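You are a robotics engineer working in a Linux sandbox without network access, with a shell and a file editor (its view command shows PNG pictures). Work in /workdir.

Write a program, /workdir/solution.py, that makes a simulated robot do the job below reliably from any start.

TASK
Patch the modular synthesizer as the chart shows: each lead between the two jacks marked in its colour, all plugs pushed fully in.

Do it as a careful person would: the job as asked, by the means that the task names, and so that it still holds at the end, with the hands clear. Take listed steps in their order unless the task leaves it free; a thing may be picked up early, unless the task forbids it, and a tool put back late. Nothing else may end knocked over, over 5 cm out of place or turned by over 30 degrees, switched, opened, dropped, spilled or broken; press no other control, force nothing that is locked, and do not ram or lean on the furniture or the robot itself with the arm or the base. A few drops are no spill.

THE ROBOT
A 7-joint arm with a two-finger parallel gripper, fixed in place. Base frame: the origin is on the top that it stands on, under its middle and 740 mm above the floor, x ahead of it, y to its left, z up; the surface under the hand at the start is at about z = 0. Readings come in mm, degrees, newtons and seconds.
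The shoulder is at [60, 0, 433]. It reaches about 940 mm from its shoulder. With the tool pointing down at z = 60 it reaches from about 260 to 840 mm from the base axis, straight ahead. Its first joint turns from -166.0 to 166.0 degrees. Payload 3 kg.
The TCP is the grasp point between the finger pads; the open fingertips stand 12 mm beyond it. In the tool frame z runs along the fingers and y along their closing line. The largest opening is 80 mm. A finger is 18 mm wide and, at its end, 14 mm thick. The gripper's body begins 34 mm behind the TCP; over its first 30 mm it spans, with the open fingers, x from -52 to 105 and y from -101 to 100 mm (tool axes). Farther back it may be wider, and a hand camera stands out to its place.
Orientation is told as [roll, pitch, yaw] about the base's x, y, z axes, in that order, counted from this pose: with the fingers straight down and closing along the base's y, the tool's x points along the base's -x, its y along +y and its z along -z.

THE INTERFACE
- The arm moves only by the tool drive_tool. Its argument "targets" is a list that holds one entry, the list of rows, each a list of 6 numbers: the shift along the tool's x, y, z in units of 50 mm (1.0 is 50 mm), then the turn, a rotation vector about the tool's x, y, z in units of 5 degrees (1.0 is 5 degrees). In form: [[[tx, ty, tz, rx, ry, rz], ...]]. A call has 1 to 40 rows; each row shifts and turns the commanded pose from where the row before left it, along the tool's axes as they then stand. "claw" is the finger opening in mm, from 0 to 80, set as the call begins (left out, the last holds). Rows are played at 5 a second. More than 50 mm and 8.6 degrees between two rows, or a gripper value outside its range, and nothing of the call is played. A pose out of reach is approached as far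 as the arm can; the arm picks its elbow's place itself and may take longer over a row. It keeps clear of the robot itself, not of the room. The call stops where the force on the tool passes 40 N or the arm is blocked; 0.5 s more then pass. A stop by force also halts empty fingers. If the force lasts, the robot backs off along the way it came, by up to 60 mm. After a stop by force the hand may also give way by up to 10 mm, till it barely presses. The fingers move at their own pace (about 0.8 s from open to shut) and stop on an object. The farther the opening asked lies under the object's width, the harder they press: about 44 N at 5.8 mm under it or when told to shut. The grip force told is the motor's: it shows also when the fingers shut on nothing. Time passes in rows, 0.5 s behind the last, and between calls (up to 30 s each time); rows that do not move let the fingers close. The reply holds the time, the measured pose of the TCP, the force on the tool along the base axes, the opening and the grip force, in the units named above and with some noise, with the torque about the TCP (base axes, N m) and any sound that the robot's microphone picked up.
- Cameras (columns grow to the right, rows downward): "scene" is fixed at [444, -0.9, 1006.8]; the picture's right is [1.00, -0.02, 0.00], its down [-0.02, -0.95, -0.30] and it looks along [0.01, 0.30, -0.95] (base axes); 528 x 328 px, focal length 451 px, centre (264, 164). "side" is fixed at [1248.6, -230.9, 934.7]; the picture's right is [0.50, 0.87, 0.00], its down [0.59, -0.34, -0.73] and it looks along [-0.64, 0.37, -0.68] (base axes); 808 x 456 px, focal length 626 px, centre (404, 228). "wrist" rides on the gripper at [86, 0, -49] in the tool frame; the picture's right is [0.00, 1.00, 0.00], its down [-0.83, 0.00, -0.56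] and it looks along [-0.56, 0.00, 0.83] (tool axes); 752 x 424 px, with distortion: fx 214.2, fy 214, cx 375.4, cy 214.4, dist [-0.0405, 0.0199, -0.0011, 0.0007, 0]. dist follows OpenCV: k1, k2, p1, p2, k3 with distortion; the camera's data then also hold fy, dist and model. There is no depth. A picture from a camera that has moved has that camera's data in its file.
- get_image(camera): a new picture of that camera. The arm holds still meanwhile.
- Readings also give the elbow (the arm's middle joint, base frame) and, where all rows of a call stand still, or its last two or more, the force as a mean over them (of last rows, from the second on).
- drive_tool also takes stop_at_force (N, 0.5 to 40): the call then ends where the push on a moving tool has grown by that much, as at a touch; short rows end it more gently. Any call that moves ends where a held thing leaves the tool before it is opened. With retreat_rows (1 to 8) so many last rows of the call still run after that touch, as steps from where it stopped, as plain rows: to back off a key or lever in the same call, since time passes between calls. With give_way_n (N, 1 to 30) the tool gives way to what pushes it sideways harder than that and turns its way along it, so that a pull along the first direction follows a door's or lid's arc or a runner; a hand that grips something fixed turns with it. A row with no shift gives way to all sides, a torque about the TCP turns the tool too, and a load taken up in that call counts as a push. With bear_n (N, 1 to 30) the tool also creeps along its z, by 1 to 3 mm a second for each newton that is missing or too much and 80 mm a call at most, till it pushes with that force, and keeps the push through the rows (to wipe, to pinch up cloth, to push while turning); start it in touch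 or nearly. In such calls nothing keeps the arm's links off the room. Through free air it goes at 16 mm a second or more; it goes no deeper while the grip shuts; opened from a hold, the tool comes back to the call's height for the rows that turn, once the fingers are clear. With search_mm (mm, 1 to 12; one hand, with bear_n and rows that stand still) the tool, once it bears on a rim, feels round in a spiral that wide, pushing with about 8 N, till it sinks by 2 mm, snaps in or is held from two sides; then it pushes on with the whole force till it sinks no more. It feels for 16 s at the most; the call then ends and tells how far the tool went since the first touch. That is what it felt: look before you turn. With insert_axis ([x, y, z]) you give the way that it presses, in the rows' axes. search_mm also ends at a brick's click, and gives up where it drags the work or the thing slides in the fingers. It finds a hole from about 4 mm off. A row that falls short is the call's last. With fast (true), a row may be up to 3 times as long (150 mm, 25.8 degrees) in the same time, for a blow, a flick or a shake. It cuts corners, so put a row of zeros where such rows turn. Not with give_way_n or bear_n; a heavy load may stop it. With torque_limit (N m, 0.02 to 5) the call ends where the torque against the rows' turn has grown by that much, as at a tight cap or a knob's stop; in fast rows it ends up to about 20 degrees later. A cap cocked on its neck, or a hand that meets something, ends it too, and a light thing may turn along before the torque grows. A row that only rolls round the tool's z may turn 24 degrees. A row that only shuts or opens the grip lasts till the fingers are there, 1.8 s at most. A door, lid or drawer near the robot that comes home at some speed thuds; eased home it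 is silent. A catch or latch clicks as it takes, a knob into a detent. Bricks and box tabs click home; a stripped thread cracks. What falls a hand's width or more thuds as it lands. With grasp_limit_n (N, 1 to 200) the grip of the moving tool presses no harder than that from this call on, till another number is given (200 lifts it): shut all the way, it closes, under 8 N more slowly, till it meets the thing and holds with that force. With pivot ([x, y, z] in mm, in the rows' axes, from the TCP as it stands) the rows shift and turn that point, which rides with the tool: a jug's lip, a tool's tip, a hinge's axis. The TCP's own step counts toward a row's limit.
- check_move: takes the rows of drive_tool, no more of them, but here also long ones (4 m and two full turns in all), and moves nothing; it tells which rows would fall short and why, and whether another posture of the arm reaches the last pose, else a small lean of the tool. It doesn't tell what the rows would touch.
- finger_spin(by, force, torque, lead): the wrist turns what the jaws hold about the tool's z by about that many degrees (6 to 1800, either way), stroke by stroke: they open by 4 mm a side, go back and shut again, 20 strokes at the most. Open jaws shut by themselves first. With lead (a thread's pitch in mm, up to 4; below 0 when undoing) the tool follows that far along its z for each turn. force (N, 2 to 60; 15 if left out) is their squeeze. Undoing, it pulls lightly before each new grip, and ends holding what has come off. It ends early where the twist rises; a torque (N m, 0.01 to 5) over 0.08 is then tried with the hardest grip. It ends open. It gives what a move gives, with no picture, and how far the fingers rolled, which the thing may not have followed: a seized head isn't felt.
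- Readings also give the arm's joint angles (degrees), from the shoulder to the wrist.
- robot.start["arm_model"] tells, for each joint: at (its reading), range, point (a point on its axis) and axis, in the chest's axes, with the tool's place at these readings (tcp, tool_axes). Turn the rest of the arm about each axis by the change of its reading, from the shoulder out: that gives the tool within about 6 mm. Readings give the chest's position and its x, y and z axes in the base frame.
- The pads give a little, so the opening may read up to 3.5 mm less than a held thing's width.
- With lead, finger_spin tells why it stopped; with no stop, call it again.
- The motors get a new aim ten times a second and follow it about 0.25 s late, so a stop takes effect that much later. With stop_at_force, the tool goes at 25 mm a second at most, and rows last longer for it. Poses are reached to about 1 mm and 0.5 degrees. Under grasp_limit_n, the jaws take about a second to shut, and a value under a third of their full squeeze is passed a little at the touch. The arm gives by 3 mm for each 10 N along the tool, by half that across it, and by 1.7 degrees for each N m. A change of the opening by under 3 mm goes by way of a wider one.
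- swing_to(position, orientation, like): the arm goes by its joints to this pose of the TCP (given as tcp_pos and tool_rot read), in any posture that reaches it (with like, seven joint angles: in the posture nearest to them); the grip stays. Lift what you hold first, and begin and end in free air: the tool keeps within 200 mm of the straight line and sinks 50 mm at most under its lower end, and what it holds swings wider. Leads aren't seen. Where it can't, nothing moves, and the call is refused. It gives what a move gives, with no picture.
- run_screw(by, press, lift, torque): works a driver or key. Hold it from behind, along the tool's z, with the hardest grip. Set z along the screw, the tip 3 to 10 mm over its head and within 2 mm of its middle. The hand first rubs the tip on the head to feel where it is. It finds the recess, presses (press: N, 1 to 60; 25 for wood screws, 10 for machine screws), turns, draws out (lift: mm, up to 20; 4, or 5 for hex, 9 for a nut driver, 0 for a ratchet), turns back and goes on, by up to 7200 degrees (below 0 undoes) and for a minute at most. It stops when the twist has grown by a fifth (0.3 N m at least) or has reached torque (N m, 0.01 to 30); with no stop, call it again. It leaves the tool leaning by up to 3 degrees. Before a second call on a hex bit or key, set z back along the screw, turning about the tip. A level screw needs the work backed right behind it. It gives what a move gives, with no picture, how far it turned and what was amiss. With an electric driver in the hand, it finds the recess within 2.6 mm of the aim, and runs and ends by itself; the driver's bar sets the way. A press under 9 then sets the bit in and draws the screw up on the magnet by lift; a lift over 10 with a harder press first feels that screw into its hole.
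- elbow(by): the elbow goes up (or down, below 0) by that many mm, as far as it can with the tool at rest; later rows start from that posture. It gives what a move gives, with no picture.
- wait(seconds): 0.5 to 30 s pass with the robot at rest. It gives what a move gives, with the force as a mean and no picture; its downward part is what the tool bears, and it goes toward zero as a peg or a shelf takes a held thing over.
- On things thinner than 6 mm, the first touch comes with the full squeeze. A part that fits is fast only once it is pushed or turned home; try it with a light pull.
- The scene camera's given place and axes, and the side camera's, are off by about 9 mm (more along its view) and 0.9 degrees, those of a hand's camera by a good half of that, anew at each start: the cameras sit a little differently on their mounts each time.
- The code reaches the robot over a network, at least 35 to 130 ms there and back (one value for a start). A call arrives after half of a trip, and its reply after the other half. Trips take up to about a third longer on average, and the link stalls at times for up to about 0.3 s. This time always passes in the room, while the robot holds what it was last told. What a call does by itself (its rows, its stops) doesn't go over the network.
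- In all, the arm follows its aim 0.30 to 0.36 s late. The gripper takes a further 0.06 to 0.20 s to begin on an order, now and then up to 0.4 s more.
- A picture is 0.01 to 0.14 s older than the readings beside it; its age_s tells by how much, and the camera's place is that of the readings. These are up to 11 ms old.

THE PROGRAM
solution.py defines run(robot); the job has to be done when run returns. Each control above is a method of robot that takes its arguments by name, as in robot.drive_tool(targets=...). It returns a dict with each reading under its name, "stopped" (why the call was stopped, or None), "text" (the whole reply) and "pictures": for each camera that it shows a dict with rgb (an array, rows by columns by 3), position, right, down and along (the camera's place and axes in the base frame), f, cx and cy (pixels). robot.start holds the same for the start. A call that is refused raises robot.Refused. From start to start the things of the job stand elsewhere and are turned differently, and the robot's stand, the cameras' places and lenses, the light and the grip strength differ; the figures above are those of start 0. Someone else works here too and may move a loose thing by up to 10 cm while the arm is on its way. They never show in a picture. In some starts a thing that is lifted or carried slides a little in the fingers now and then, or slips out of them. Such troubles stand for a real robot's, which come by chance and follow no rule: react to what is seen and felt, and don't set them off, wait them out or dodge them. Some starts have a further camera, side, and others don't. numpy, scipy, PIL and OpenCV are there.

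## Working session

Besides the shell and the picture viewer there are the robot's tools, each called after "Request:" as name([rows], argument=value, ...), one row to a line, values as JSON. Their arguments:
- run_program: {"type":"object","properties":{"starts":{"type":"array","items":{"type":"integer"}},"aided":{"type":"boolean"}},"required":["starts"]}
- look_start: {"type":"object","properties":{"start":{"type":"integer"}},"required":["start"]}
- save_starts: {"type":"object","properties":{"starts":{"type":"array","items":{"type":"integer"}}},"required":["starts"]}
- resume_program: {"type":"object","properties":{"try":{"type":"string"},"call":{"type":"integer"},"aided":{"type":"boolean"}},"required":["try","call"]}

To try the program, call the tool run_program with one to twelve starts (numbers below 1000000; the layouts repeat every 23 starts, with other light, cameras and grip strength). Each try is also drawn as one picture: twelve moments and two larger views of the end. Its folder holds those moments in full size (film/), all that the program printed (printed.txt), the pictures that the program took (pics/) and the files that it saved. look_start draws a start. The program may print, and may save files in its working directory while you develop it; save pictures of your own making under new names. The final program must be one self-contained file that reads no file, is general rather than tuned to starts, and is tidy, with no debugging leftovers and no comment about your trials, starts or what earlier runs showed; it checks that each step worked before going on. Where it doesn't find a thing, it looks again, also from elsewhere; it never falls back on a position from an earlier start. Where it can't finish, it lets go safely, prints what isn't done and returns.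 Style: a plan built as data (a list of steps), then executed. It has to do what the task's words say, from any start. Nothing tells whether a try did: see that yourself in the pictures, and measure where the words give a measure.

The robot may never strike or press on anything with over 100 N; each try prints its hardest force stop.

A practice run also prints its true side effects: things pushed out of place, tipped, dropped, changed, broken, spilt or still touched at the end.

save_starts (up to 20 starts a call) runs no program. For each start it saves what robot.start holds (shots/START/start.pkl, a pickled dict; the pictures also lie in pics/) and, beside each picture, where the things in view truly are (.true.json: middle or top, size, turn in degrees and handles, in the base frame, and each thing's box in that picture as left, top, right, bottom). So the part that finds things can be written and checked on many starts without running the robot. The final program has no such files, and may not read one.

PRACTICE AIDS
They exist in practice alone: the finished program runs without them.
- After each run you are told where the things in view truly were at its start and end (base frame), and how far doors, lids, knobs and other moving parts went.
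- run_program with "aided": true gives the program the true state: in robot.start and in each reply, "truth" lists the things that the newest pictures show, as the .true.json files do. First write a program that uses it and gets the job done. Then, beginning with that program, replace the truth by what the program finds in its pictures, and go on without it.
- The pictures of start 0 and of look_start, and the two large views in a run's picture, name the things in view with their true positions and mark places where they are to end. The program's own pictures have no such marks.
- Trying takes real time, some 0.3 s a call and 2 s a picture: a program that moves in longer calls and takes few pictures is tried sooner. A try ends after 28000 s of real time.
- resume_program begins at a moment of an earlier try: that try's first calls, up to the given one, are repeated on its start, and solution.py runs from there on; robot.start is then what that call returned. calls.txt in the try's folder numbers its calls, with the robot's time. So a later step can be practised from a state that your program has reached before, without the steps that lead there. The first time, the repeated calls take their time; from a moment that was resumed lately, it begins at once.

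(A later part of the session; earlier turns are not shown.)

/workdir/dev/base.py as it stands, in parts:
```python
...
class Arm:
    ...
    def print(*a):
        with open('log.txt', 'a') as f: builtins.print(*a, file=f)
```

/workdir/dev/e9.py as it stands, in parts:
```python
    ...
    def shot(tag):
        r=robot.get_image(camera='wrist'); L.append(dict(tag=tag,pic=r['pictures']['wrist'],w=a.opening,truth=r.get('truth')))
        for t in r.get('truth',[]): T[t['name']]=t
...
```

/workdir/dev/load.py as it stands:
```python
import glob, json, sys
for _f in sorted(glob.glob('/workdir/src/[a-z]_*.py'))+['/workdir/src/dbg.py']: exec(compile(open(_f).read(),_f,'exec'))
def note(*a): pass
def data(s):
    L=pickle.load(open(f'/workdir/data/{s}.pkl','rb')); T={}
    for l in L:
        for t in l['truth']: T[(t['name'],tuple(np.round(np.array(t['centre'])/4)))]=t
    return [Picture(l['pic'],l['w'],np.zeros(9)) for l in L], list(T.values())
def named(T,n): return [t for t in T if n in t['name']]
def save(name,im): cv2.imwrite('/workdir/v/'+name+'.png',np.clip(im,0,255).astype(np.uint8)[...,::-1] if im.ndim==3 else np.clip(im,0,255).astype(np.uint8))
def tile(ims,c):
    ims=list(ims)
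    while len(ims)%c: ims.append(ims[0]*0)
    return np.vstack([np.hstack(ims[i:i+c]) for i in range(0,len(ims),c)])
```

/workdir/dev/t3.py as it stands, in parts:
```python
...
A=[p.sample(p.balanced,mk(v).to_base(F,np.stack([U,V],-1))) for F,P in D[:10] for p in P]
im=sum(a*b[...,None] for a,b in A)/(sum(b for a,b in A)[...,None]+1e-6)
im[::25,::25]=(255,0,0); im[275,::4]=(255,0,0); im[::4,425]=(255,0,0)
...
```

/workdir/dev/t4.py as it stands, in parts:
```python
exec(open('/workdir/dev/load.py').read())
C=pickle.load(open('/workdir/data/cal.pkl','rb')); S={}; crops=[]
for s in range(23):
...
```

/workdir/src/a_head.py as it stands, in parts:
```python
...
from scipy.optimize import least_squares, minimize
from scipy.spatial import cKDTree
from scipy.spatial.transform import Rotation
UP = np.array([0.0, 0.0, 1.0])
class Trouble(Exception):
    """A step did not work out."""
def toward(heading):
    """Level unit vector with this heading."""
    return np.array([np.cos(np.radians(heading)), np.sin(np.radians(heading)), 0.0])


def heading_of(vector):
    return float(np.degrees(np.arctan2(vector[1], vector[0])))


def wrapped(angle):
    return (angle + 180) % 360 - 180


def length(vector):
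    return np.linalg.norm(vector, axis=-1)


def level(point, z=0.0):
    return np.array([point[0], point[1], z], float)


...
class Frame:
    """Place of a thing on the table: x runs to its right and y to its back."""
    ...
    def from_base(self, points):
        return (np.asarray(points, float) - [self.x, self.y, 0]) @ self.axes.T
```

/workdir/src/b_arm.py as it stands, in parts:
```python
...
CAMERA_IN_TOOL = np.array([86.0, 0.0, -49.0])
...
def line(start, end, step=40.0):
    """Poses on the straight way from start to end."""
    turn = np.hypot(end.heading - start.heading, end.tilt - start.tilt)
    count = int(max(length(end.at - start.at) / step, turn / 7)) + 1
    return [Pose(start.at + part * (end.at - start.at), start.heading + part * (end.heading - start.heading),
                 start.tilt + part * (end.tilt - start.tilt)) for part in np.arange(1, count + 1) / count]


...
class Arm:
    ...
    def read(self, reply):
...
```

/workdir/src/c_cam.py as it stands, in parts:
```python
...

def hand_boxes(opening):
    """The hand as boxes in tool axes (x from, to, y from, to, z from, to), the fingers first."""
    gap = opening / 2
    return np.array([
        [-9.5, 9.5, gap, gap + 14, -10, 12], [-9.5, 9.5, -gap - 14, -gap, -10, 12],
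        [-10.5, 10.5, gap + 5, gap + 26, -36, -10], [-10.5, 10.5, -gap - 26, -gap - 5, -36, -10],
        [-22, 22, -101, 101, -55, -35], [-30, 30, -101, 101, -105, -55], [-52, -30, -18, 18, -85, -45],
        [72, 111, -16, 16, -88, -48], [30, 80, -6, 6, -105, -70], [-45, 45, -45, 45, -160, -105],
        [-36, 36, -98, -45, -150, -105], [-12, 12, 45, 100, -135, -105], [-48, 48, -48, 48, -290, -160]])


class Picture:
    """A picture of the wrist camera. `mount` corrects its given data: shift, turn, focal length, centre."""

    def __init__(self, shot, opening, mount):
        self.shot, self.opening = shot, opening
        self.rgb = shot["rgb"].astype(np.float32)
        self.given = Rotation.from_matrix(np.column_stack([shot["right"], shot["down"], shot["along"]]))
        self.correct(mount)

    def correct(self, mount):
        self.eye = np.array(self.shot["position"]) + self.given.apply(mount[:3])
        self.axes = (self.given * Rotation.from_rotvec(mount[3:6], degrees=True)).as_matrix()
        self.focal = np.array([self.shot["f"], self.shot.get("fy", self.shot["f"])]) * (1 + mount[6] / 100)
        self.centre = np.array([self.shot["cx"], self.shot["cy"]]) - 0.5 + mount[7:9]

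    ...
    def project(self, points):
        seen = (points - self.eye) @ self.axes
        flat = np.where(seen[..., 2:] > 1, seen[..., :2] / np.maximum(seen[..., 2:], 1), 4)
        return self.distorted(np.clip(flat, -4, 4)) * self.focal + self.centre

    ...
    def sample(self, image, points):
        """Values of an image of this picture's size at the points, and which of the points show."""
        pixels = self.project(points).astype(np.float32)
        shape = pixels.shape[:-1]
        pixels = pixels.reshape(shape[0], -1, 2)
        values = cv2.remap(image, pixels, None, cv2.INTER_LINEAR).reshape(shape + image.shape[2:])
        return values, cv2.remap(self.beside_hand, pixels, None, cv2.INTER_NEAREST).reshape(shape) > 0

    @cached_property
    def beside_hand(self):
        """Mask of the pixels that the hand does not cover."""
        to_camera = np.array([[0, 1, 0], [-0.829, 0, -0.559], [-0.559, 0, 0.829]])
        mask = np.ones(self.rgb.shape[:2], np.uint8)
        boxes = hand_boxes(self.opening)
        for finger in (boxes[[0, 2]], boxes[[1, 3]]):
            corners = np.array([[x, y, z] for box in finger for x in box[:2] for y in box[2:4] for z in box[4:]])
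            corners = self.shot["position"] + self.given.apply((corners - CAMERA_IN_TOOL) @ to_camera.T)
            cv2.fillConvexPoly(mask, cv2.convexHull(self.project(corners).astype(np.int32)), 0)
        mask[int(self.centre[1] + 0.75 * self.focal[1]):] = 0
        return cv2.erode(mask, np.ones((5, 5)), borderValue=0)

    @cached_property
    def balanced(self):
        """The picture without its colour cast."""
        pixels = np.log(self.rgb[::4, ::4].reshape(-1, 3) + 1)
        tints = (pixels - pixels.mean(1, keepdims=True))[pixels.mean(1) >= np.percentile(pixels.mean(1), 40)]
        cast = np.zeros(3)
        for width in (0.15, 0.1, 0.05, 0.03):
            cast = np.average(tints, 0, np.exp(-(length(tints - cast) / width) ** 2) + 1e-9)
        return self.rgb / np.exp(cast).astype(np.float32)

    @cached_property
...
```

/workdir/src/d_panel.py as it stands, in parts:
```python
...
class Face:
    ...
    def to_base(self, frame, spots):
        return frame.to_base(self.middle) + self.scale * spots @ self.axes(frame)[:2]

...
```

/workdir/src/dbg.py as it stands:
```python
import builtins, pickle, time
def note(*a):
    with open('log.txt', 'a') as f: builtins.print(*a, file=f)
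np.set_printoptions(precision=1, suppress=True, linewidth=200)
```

View /workdir/v/a.png

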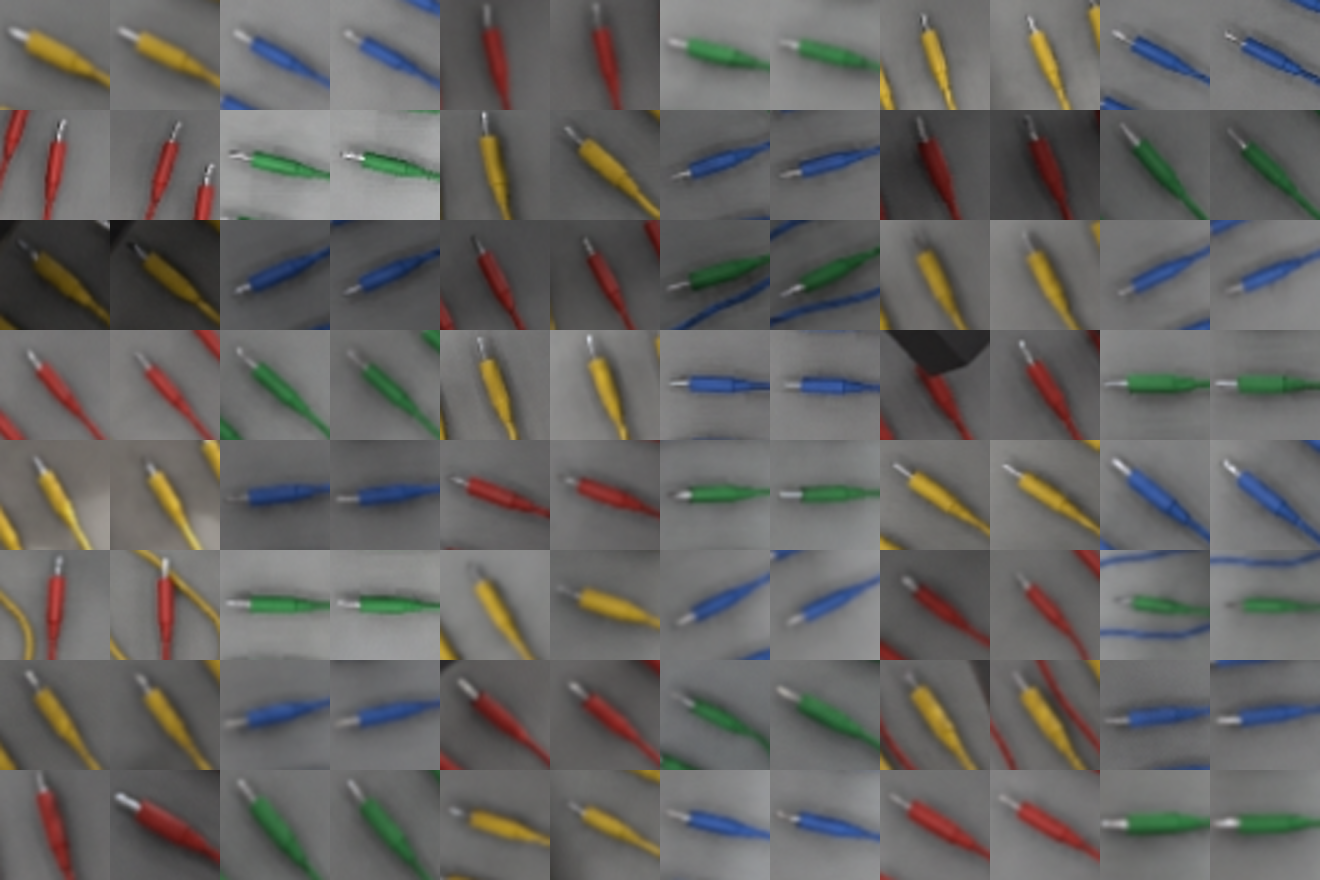

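```bash
cd /workdir; python3 - <<'E'
s=open('/workdir/src/c_cam.py').read()
s=s.replace('''
def hand_boxes''','''
COLOURS = ["yellow", "blue", "red", "green"]
HUES = [(46, 9, 0.73), (220, 14, 0.62), (-2, 12, 0.66), (132, 22, 0.51)]      # hue, its spread, saturation


def hand_boxes''',1)
s=s.replace('''class Picture:''','''def corners_of(box):
    return np.array([[x, y, z] for x in box[:2] for y in box[2:4] for z in box[4:]], float)


class Picture:''')
s=s.replace('''        mask = np.ones(self.rgb.shape[:2], np.uint8)
        boxes = hand_boxes(self.opening)
        for finger in (boxes[[0, 2]], boxes[[1, 3]]):
            corners = np.array([[x, y, z] for box in finger for x in box[:2] for y in box[2:4] for z in box[4:]])
            corners = self.shot["position"] + self.given.apply((corners - CAMERA_IN_TOOL) @ to_camera.T)
            cv2.fillConvexPoly(mask, cv2.convexHull(self.project(corners).astype(np.int32)), 0)
''','''        boxes = [(corners_of(box) - CAMERA_IN_TOOL) @ to_camera.T for box in hand_boxes(self.opening)[:4]]
        mask = self.outside(self.shot["position"] + self.given.apply(np.vstack(boxes[side::2])) for side in (0, 1))
''')
s=s.replace('''    @cached_property
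    def beside_hand''','''    def outside(self, solids):
        """Mask of the pixels that none of these solids covers; each is the hull of its points."""
        mask = np.ones(self.rgb.shape[:2], np.uint8)
        for points in solids:
            points = points[(points - self.eye) @ self.axes[:, 2] > 10]
            if len(points):
                cv2.fillConvexPoly(mask, cv2.convexHull(np.rint(self.project(points)).astype(np.int32)), 0)
        return mask

    @cached_property
    def beside_hand''')
s=s.rstrip('\n')+'''

    @cached_property
    def saturation(self):
        return cv2.cvtColor(self.smooth, cv2.COLOR_RGB2HSV)[..., 1]

    @cached_property
    def cover(self):
        """For each pixel and each lead's colour, the share of the pixel that has this colour."""
        hue, saturation, value = cv2.split(cv2.cvtColor(cv2.GaussianBlur(self.balanced, None, 0.6), cv2.COLOR_RGB2HSV))
        return np.dstack([np.clip((saturation / full - 0.2) / 0.6, 0, 1) * np.clip(value / 15 - 1, 0, 1)
                          * np.clip(3 - 2.2 * abs(wrapped(hue - middle)) / spread, 0, 1)
                          for middle, spread, full in HUES])


'''
open('/workdir/src/c_cam.py','w').write(s)
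E
cat > src/e_plug.py <<'E'
# ---------------------------------------------------------------- plugs

TIP_LENGTH, BODY_LENGTH, BODY_RADIUS, CORD_RADIUS = 15.0, 25.0, 4.75, 2.0
PLUG_PARTS = np.array([[0, BODY_LENGTH, BODY_RADIUS], [10, 34, 3.2], [10, 60, CORD_RADIUS]])  # from, to, radius
CORD_LENGTH = 380.0


@dataclass(frozen=True, eq=False)
class Plug:
    """A plug: its shoulder, where the coloured body ends and the metal begins, and the way it points."""
    shoulder: np.ndarray
    way: np.ndarray

    @property
    def heading(self):
        return heading_of(self.way)

    @property
    def pitch(self):
        return float(np.degrees(np.arcsin(self.way[2])))

    def behind(self, distance):
        return self.shoulder - np.multiply.outer(distance, self.way)

    def in_tool(self, pose):
        return Plug((self.shoulder - pose.at) @ pose.axes, self.way @ pose.axes)

    def in_base(self, pose):
        return Plug(pose.to_base(self.shoulder), pose.axes @ self.way)

    def passing(self, eye, rays):
        """Where rays pass the axis: how far behind the shoulder, how near, at what sine and cosine."""
        to_eye, cos = eye - self.shoulder, rays @ self.way
        sin = np.sqrt(np.maximum(1 - cos ** 2, 1e-4))
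        behind = (cos * (rays @ to_eye) - to_eye @ self.way) / sin ** 2
        return behind, abs(rays @ np.cross(self.way, to_eye)) / sin, sin, abs(cos)

    def depth_in_outline(self, eye, rays):
        """How far inside the outline of the coloured parts each ray runs (below 0: outside)."""
        behind, near, sin, cos = self.passing(eye, rays)
        first, last, radius = PLUG_PARTS.T[..., None]
        ends = np.minimum(behind - first, last - behind) * sin + np.sqrt(np.maximum(radius ** 2 - near ** 2, 0)) * cos
        return np.minimum(radius - near, ends).max(0)


def fit_plug(pictures, colour, guess, shifts, turns):
    """Fits a plug's outline to the pictures.

    `shifts` and `turns` are the vectors by which it may well differ from the guess.
    Returns the plug and how well it matches, from 0 to 1.
    """
    shifts, turns = np.reshape(shifts, (-1, 3)), np.reshape(turns, (-1, 3))

    def varied(values):
        way = Rotation.from_rotvec(values[len(shifts):-2] @ turns, degrees=True).apply(guess.way)
        return Plug(guess.behind(15) + values[:len(shifts)] @ shifts + 15 * way, way)

    def patch(picture, plug, margin):
        outline = corners_of(np.tile([-1, 1], 3) * (BODY_RADIUS + margin))
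        box = picture.outside([np.vstack([plug.behind(end) + outline for end in (0, 35)])])
        rows, columns = np.nonzero(picture.beside_hand > box)
        rays = picture.rays(np.column_stack([columns, rows]).astype(float))
        cover = picture.cover[rows, columns]
        keep = ((plug.depth_in_outline(picture.eye, rays) > -margin) & (plug.passing(picture.eye, rays)[0] < 36)
                & (cover.sum(1) - cover[:, colour] < 0.4))
        return picture, rays[keep], cover[keep, colour]

    def drawn(values):
        plug = varied(values)
        depths = [plug.depth_in_outline(picture.eye, rays) * picture.focal[0] / length(picture.eye - guess.shoulder)
                  for picture, rays, _ in patches]
        return 0.5 + 0.5 * np.tanh((np.concatenate(depths) + 0.3 * values[-2]) / blur / np.exp(0.3 * values[-1]))

    values = np.zeros(len(shifts) + len(turns) + 2)
    for margin, blur in ((7, 2.0), (3, 1.0)):
        patches = [patch(picture, varied(values), margin) for picture in pictures]
        seen = np.concatenate([cover for _, _, cover in patches])
        if len(seen) < 30:
            return guess, 0.0
        values = least_squares(lambda v: np.r_[(drawn(v) - seen) * 3, v * 0.7], values, loss="soft_l1",
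                               max_nfev=30).x
    model = drawn(values)
    return varied(values), np.minimum(model, seen).sum() / max(np.maximum(model, seen).sum(), 10)


E
cat > src/f_map.py <<'E'
# ---------------------------------------------------------------- the table and what is on it

def surface(box, spacing=6):
    """Points on the top and the sides of a box."""
    ticks = [np.linspace(low, high, int((high - low) / spacing) + 2) for low, high in np.reshape(box, (3, 2))]
    points = np.stack(np.meshgrid(*ticks), -1).reshape(-1, 3)
    return points[np.isin(points[:, 0], box[:2]) | np.isin(points[:, 1], box[2:4]) | (points[:, 2] == box[5])]


CASE = [surface((-141, 141, -69.5, 69.5, 0, PANEL_Z)),
        surface((-154, -141, -74, 74, 0, PANEL_Z)), surface((141, 154, -74, 74, 0, PANEL_Z))]
KNOBS = surface((-131, 131, 37, 53, PANEL_Z, 68))
STAND = surface((-195, 145, -120, 220, 70, 100), 8)         # the plate that the robot is bolted to
BOARD = np.array([[x, -98 + 0.577 * z, z] for x in np.linspace(-210, 210, 36) for z in np.linspace(0, 265, 26)])


class TableMap:
    """The table from above, a cell to the millimetre, with the share of each cell that each lead covers."""
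    LOW, HIGH = np.array([-520, -420]), np.array([560, 280])

    def __init__(self, frame):
        self.frame = frame
        columns, rows = np.meshgrid(*(np.arange(size) for size in self.HIGH - self.LOW))
        self.points = self.point_of(np.dstack([rows, columns]))
        self.cover = np.zeros(rows.shape + (len(COLOURS),), np.float32)
        self.inland = np.zeros(rows.shape)
        self.clutter = np.zeros((0, 3))

    def point_of(self, cells):
        return self.frame.to_base(np.insert(cells[..., ::-1] + self.LOW, 2, 0, axis=-1))

    def at(self, layer, points):
        cells = self.frame.from_base(points)[..., 1::-1] - self.LOW[::-1]
        return ndimage.map_coordinates(layer, np.moveaxis(np.atleast_2d(cells), -1, 0), order=1)

    def add_leads(self, pictures, synth, solids):
        """Draws the leads anew wherever the pictures show the table or the top of the synthesizer."""
        on_synth = (abs(synth.from_base(self.points)[..., :2]) < (152, 68)).all(2)
        points = self.points + np.where(on_synth, PANEL_Z + 3.5, 3.5)[..., None] * UP
        total, weights = np.zeros_like(self.cover), np.zeros(on_synth.shape, np.float32)
        for picture in pictures:
            beside_solids = cv2.erode(picture.outside(solids), np.ones((3, 3)))
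            values, shows = picture.sample(np.dstack([picture.cover, beside_solids]), points)
            sight = picture.eye - points
            weight = (200 * sight[..., 2] / length(sight) ** 2) ** 6 * shows * (on_synth | (values[..., -1] > 0.9))
            total += weight[..., None] * values[..., :-1]
            weights += weight
        seen = weights > 3e-4
        self.cover[seen] = total[seen] / weights[seen, None]

    def add_clutter(self, pictures, solids):
        """Finds how far the table goes, and the room that other things on it take up."""
        voxels = self.points[::8, ::8, None] + np.arange(4, 170, 12)[:, None] * UP
        views, solid, plain = np.zeros((3,) + voxels.shape[:3])
        for picture in pictures:
            thick = cv2.morphologyEx(picture.saturation * (picture.cover.max(2) < 0.3), cv2.MORPH_OPEN, np.ones((9, 9)))
            beside_solids = cv2.erode(picture.outside(solids), np.ones((9, 9)))
            values, shows = picture.sample(np.dstack([thick, beside_solids]), voxels)
            shows &= values[..., 1] > 0.9
            views += shows
            solid += shows & (values[..., 0] > 0.2)
            plain += shows & (values[..., 0] < 0.11)
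        labels, _ = ndimage.label(ndimage.binary_opening(plain[..., 0] > 0.8 * np.maximum(views[..., 0], 2), iterations=3))
        table = np.zeros(labels.shape, np.uint8)
        if not labels.any():
            raise Trouble("the table is not to be seen")
        largest = np.argwhere(labels == 1 + np.bincount(labels.ravel())[1:].argmax())
        cv2.fillConvexPoly(table, cv2.convexHull(largest[:, ::-1].astype(np.int32)), 1)
        inland = 8 * ndimage.distance_transform_edt(np.pad(table, 1))[1:-1, 1:-1]
        self.inland = np.kron(inland, np.ones((8, 8)))
        taken = np.cumprod((views > 0) & (solid == views), 2).astype(bool) & (inland > 16)[..., None]
        self.clutter = voxels[taken & ndimage.binary_opening(taken[..., 1], np.ones((2, 2)))[..., None]] + 8 * UP

    def lead(self, colour):
        """Points that a lead covers."""
        labels, _ = ndimage.label(self.cover[..., colour] > 0.3, np.ones((3, 3)))
        return self.point_of(np.argwhere((labels > 0) & (np.bincount(labels.ravel())[labels] > 40)))

    def plugs(self, colour):
        """Rough places of the plugs of one colour, the likeliest first."""
        layer = self.cover[..., colour]
        thick = np.argwhere(cv2.GaussianBlur(layer, None, 3)[::2, ::2] > 0.6) * 2
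        if not len(thick):
            return []
        middles = self.point_of(thick[::len(thick) // 1000 + 1])
        ways = np.array([toward(heading) for heading in range(0, 360, 8)])

        def mean(along, across):
            spots = [step * ways + side * np.cross(UP, ways) for step in along for side in across]
            return self.at(layer, middles[:, None, None] + np.array(spots)).mean(1)

        scores = (mean((-9, -4, 1, 6, 10), (-3.2, 0, 3.2)) - 0.7 * mean((15, 18, 22), (-3, 0, 3))
                  - 0.7 * mean((-9, 0, 9), (-7.5, 7.5)) + 0.3 * mean((-16, -20, -24), (0,))
                  - 0.3 * mean((-20, -24), (-5, 5)))
        plugs = []
        while scores.max() > 0.7 and len(plugs) < 5:
            middle, way = np.unravel_index(scores.argmax(), scores.shape)
            plugs.append(Plug(middles[middle] + ways[way] * BODY_LENGTH / 2, ways[way]))
            apart = middles - middles[middle]
            scores[(abs(apart @ ways[way]) < 25) & (length(np.cross(apart, ways[way])) < 8)] = 0
        return plugs

    def cord(self, colour, spacing=12):
        """Places where one cord runs alone and fairly straight, each with its heading."""
        points = self.lead(colour)
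        places = []
        for point in points[np.unique(points // spacing, axis=0, return_index=True)[1]]:
            point = points[length(points - point) < 8].mean(0)
            spread, axes = np.linalg.eigh(np.cov(points[length(points - point) < 13, :2].T, bias=True))
            if spread[0] < 3.2 and spread[1] > 42:
                places.append((point, heading_of(axes[:, 1])))
        return places

    def lies_over(self, upper, lower):
        """Whether the one lead crosses over the other: its cord runs on where the other's is broken."""
        layers = [self.cover[..., colour] > 0.3 for colour in (upper, lower)]
        near = [cv2.dilate(layer.astype(np.uint8), np.ones((9, 9))) for layer in layers]
        votes = 0
        for column, row in cv2.connectedComponentsWithStats(near[0] & near[1])[3][1:].astype(int):
            pieces = [ndimage.label(layer[max(row - 14, 0):row + 15, max(column - 14, 0):column + 15], np.ones((3, 3)))[1]
                      for layer in layers]
            votes += pieces[1] - pieces[0]
        return votes > 0


E
cat > dev/t5.py <<'E'
exec(open('/workdir/dev/load.py').read())
C=pickle.load(open('/workdir/data/cal.pkl','rb')); ims=[]; E=[]
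RGB=np.array([[255,220,0],[40,90,255],[255,30,30],[0,200,60]])
for s in range(23):
    P,T=data(s); [p.correct(C[s][1]) for p in P]; F=Frame(*C[s][0]); P=P[2:7]
    t=named(T,'chart'); G=Frame(*t[0]['centre'][:2],t[0]['yaw'])
    solids=[F.to_base(c) for c in CASE]+[STAND,G.to_base(BOARD)]
    t0=time.time(); M=TableMap(F); M.add_leads(P,F,solids); t1=time.time(); M.add_clutter(P,solids); t2=time.time()
    out=''
    im=np.where(M.inland[:700,:1080,None]>0,120,60)*(1-M.cover.sum(2,keepdims=True).clip(0,1))+M.cover@RGB; im=np.ascontiguousarray(im)
    px=lambda p: tuple((F.from_base(p)[:2]-M.LOW).astype(int))
    for p in np.vstack(solids)[::3]: cv2.circle(im,px(p),1,(0,0,0),-1)
    for p in M.clutter: cv2.circle(im,px(p),4,(255,255-1.5*p[2],255),-1)
    for b in named(T,'block'): cv2.circle(im,px(b['centre']),25,(0,255,255),3)
    for c,n in enumerate(COLOURS):
        out+=' '+n[0]+':'
        for g in M.plugs(c):
            V=sorted([p for p in P if p.sample(p.outside(solids),g.behind(np.array([0,25])))[0].all() and p.sample(p.outside(solids),g.behind(np.array([0,25])))[1].all()],key=lambda p:length(p.eye-g.shoulder))[:2] or P
            q,sc=fit_plug(V,c,Plug(g.shoulder+4.75*UP,g.way),np.diag([3,3,1]),[10*UP,4*np.cross(UP,g.way)])
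            tt=min(named(T,n+' plug'),key=lambda t:length(t['centre']-q.shoulder)); e=q.behind(10)-tt['centre']
            out+='%.2f'%sc+(' ' if length(e)<3 and abs(wrapped(q.heading-tt['yaw']-90))<6 else '(BAD %s) '%F.from_base(q.shoulder))
            if length(e)<3: E.append([e@q.way,e@np.cross(UP,q.way),e[2],wrapped(q.heading-tt['yaw']-90),q.pitch])
            cv2.line(im,px(q.shoulder),px(q.behind(-25)),(255,255,255),3)
    print(s,out,[COLOURS[a][0]+'>'+COLOURS[b][0] for a in range(4) for b in range(4) if a!=b and M.lies_over(a,b)],'%.1f %.1f %.1f'%(t1-t0,t2-t1,time.time()-t2))
    im=cv2.resize(im[::-1],None,fx=.42,fy=.42,interpolation=cv2.INTER_AREA); cv2.putText(im,str(s),(5,20),0,.7,(255,255,0),2); ims.append(im)
print(np.mean(E,0),np.std(E,0))
save('a',tile(ims,4))
E
python3 dev/t5.py
```

```text
0  y:0.93 0.93  b:0.90 0.93  r:0.91 0.91  g:0.92 0.92  [] 0.8 0.2 0.6
1  y:0.94 0.93 0.71(BAD [-270.2  170.     8.7])  b:0.93 0.92  r:0.94 0.94  g:0.91 0.93  [] 0.7 0.2 0.8
2  y:0.93 0.93  b:0.94 0.94  r:0.91 0.91  g:0.92 0.93  ['b>g'] 0.7 0.2 0.6
3  y:0.92 0.92  b:0.91 0.93  r:0.92 0.92  g:0.92 0.93  ['g>b'] 0.7 0.2 0.6
4  y:0.92 0.90  b:0.93 0.93  r:0.92 0.92  g:0.90 0.91  ['g>b'] 0.7 0.2 0.6
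5  y:0.91 0.92  b:0.93 0.91  r:0.92 0.92  g:0.93 0.91  [] 0.7 0.2 0.6
6  y:0.92 0.94 0.70(BAD [-284.   211.6    4.7])  b:0.92 0.91  r:0.93 0.92 0.60(BAD [-324.7  -20.4    3.4])  g:0.93 0.92  [] 0.7 0.2 0.9
7  y:0.92 0.93  b:0.93 0.93  r:0.92 0.94  g:0.92 0.93  ['r>y'] 0.7 0.2 0.6
8  y:0.93 0.93  b:0.93 0.91  r:0.93 0.92  g:0.92 0.92  ['g>b'] 0.7 0.2 0.6
9  y:0.93 0.89  b:0.91 0.92  r:0.92 0.91 0.63(BAD [-375.2  136.2    5.3])  g:0.91 0.91  [] 0.7 0.2 0.7
10  y:0.90 0.92  b:0.91 0.93  r:0.93 0.92 0.63(BAD [-207.2  -70.     3.3]) 0.56(BAD [-173.   -50.4    5.7])  g:0.93 0.92  ['b>g'] 0.7 0.2 1.1
11  y:0.93 0.93  b:0.93 0.93  r:0.94 0.93  g:0.91 0.91  [] 0.7 0.2 0.7
12  y:0.91 0.94 0.60(BAD [-160.1 -141.4    5.1]) 0.65(BAD [-178.7  -43.     3. ]) 0.63(BAD [-169.3  -86.     3.8])  b:0.92 0.93  r:0.93 0.94  g:0.92 0.93  [] 0.7 0.2 0.8
13  y:0.93 0.93  b:0.94 0.94  r:0.95 0.93  g:0.93 0.89  [] 0.7 0.2 0.7
14  y:0.93 0.93  b:0.89 0.93  r:0.92 0.93  g:0.90 0.91  ['b>g'] 0.7 0.2 0.6
15  y:0.94 0.93  b:0.92 0.92  r:0.92 0.93  g:0.91 0.87  [] 0.7 0.2 0.7
16  y:0.94 0.94 0.72(BAD [-156.6  -61.8    1.9]) 0.63(BAD [-208.1   -0.7    3.5]) 0.60(BAD [-241.3  -32.6    4.5])  b:0.93 0.94  r:0.92 0.92 0.59(BAD [-433.5  119.8    4. ]) 0.55(BAD [-419.4  139.     3. ])  g:0.93 0.92  [] 0.7 0.2 1.0
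17  y:0.93 0.95  b:0.93 0.93  r:0.94 0.92  g:0.91 0.92  [] 0.7 0.2 0.6
18  y:0.93 0.91  b:0.91 0.90  r:0.92 0.92  g:0.89 0.91  [] 0.6 0.2 0.6
19  y:0.91 0.92  b:0.91 0.92  r:0.92 0.93  g:0.92 0.91  ['g>b'] 0.7 0.2 0.5
20  y:0.93 0.93 0.70(BAD [-153.   -78.6    3.4])  b:0.93 0.90  r:0.92 0.92  g:0.92 0.93  [] 0.6 0.2 0.9
21  y:0.93 0.93  b:0.93 0.93  r:0.93 0.94 0.53(BAD [-417.8  180.5    2.8])  g:0.94 0.94  [] 0.7 0.2 0.7
22  y:0.93 0.93 0.72(BAD [-152.1  -76.9    2.2]) 0.63(BAD [-198.5  -34.3    3.4]) 0.62(BAD [-231.3  -73.4    2.1])  b:0.93 0.91  r:0.91 0.92 0.56(BAD [-392.8  165.5    3.6])  g:0.93 0.93  ['b>g'] 0.6 0.2 0.9
[ 0.  -0.   0.6  0.1  0.4] [0.7 0.5 0.7 0.7 2.2]
```

View /workdir/v/a.png

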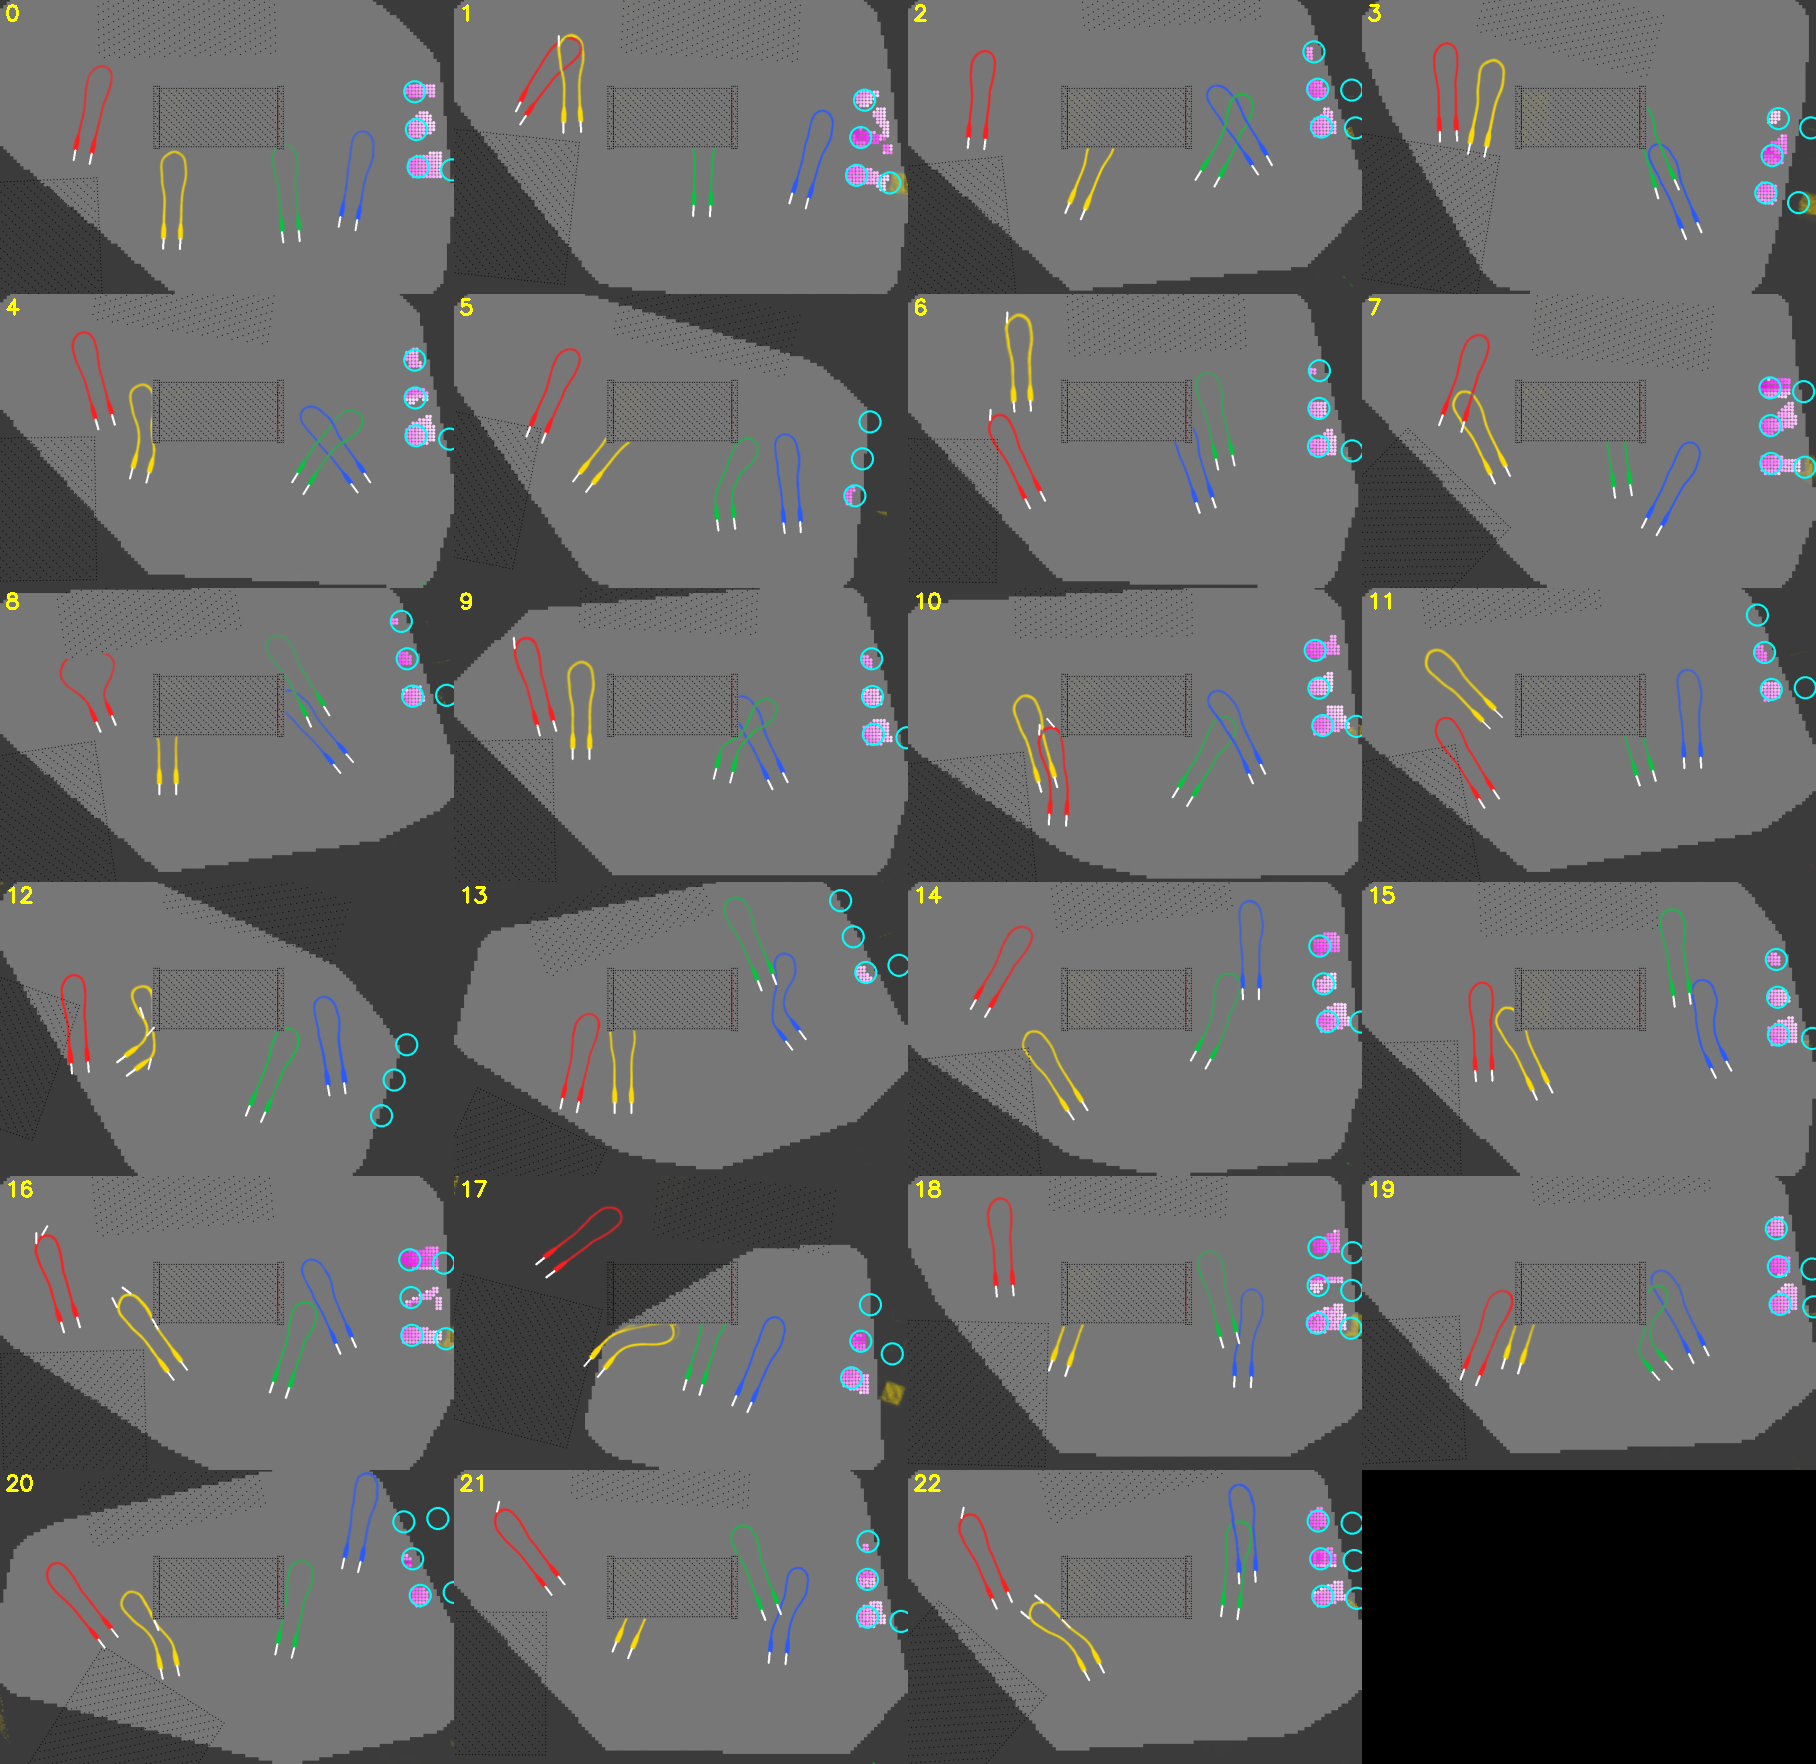

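```bash
cd /workdir; grep '^#' runs/011_start5/log.txt | cut -c1-42 | head -16; python3 - <<'E'
s=open('/workdir/src/f_map.py').read()
a=s.index('            thick = cv2.morph'); b=s.index('    def lead(')
s=s[:a]+'''            thick = cv2.morphologyEx(picture.saturation, cv2.MORPH_OPEN, np.ones((15, 15)))
            beside_solids = cv2.erode(picture.outside(solids), np.ones((9, 9)))
            values, shows = picture.sample(np.dstack([thick, beside_solids]), voxels)
            shows &= values[..., 1] > 0.9
            views += shows
            solid += shows & (values[..., 0] > 0.27)
            plain += shows & (values[..., 0] < 0.11)
        grey = plain[..., 0] > 0.8 * np.maximum(views[..., 0], 2)
        labels, count = ndimage.label(ndimage.binary_opening(grey, iterations=3))
        if not count:
            raise Trouble("the table is not to be seen")
        table = ndimage.binary_fill_holes(labels == 1 + np.bincount(labels.ravel())[1:].argmax())
        self.inland = 8 * np.kron(ndimage.distance_transform_edt(np.pad(table, 1))[1:-1, 1:-1], np.ones((8, 8)))
        taken = np.cumprod((views > 0) & (solid == views), 2).astype(bool)
        self.clutter = voxels[taken & ndimage.binary_opening(taken[..., 1], np.ones((3, 3)))[..., None]] + 8 * UP

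'''+s[b:]
a=s.index('    def lies_over')
s=s[:a]+'''    def overlap(self, upper, lower):
        """How much of the one lead lies across a break in the other."""
        points = self.lead(upper)
        ways = np.array([toward(heading) for heading in range(0, 180, 10)])
        around = points[:, None, None] + np.multiply.outer([-12, -8, 8, 12], ways)
        return int((self.at(self.cover[..., lower], around).min(1).max(1, initial=0) > 0.4).sum())

    def along_lead(self, colour, start):
        """Points of a lead, and how far along the cord each is from `start`."""
        points = np.vstack([level(start), np.unique(np.rint(self.lead(colour) / 3), axis=0) * 3])
        tree = cKDTree(points)
        return points, dijkstra(tree.sparse_distance_matrix(tree, 17), indices=0)


'''
s=s.replace('LOW, HIGH = np.array([-520, -420]), np.array([560, 280])','LOW, HIGH = np.array([-560, -440]), np.array([600, 320])')
open('/workdir/src/f_map.py','w').write(s)
s=open('/workdir/src/a_head.py').read()
s=s.replace('from scipy.spatial import cKDTree','from scipy.sparse.csgraph import dijkstra\nfrom scipy.spatial import cKDTree')
open('/workdir/src/a_head.py','w').write(s)
s=open('/workdir/dev/t5.py').read()
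s=s.replace("[COLOURS[a][0]+'>'+COLOURS[b][0] for a in range(4) for b in range(4) if a!=b and M.lies_over(a,b)]","[COLOURS[a][0]+'>'+COLOURS[b][0]+str(M.overlap(a,b)) for a in range(4) for b in range(4) if a!=b and M.overlap(a,b)],len(M.clutter)").replace('print(s,out,','print(s,').replace('[:700,:1080,None]','[...,None]').replace('fx=.42,fy=.42','fx=.22,fy=.22').replace('tile(ims,4)','tile(ims,6)')
open('/workdir/dev/t5.py','w').write(s)
E
python3 dev/t5.py
```

```text
# grasp plug [636.0, 112.0, 5.0] tilt 90 t
# dv 0.5 du -0.6 tl 0 depth 6.9 plug [505.
#    push depth 14.7 plug [505.0, 288.0, 6
#    pull depth 14.6 plug [504.0, 288.0, 6
#    pull depth 14.4 plug [505.0, 288.0, 6
# dv 0.5 du -0.4 tl 0 depth 4.3 plug [505.
# dv 2.5 du 0.3 tl 0 depth 6.4 plug [505.0
# dv 3.5 du -0.6 tl 0 depth 2.1 plug [505.
# dv -0.3 du -0.2 tl 0 depth 1.0 plug [504
# dv -2.4 du 0.7 tl 0 depth 0.8 plug [504.
# dv -3.6 du -0.3 tl 0 depth 1.0 plug [504
# dv -0.2 du 0.5 tl 6 depth 2.2 plug [504.
#    push depth 10.2 plug [504.0, 290.0, 6
#    pull depth 9.9 plug [504.0, 290.0, 68
#    pull depth 9.2 plug [504.0, 290.0, 69
# dv -0.4 du 0.1 tl -6 depth 5.4 plug [505
0 [] 699 1.0 0.1 0.9
1 ['y>r14'] 880 0.8 0.1 1.2
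2 ['b>g35', 'g>b18'] 614 0.8 0.1 0.9
3 ['g>b14'] 1388 0.8 0.1 0.9
4 ['b>g14', 'g>b21'] 348 0.8 0.1 0.9
5 [] 1073 1.0 0.1 0.8
6 [] 420 0.7 0.1 1.0
7 ['r>y7'] 1167 0.8 0.1 0.9
8 ['g>b8'] 560 0.7 0.1 0.8
9 ['b>g4', 'g>b27'] 459 0.7 0.1 1.1
10 ['y>r2', 'b>g18', 'r>y3'] 965 0.8 0.1 1.4
11 [] 439 0.8 0.1 0.8
12 [] 1544 0.8 0.1 1.1
13 [] 1653 0.8 0.1 1.1
14 [] 961 0.8 0.1 0.8
15 [] 500 0.7 0.1 0.8
16 [] 1092 0.7 0.1 1.3
17 [] 2075 0.7 0.1 0.8
18 [] 1139 0.8 0.1 0.8
19 ['g>b11'] 1838 0.8 0.1 0.8
20 [] 2054 0.8 0.1 1.1
21 [] 441 0.8 0.1 0.9
22 ['b>g10'] 1135 0.8 0.1 1.2
[ 0.  -0.   0.6  0.1  0.4] [0.7 0.5 0.7 0.7 2.2]
```

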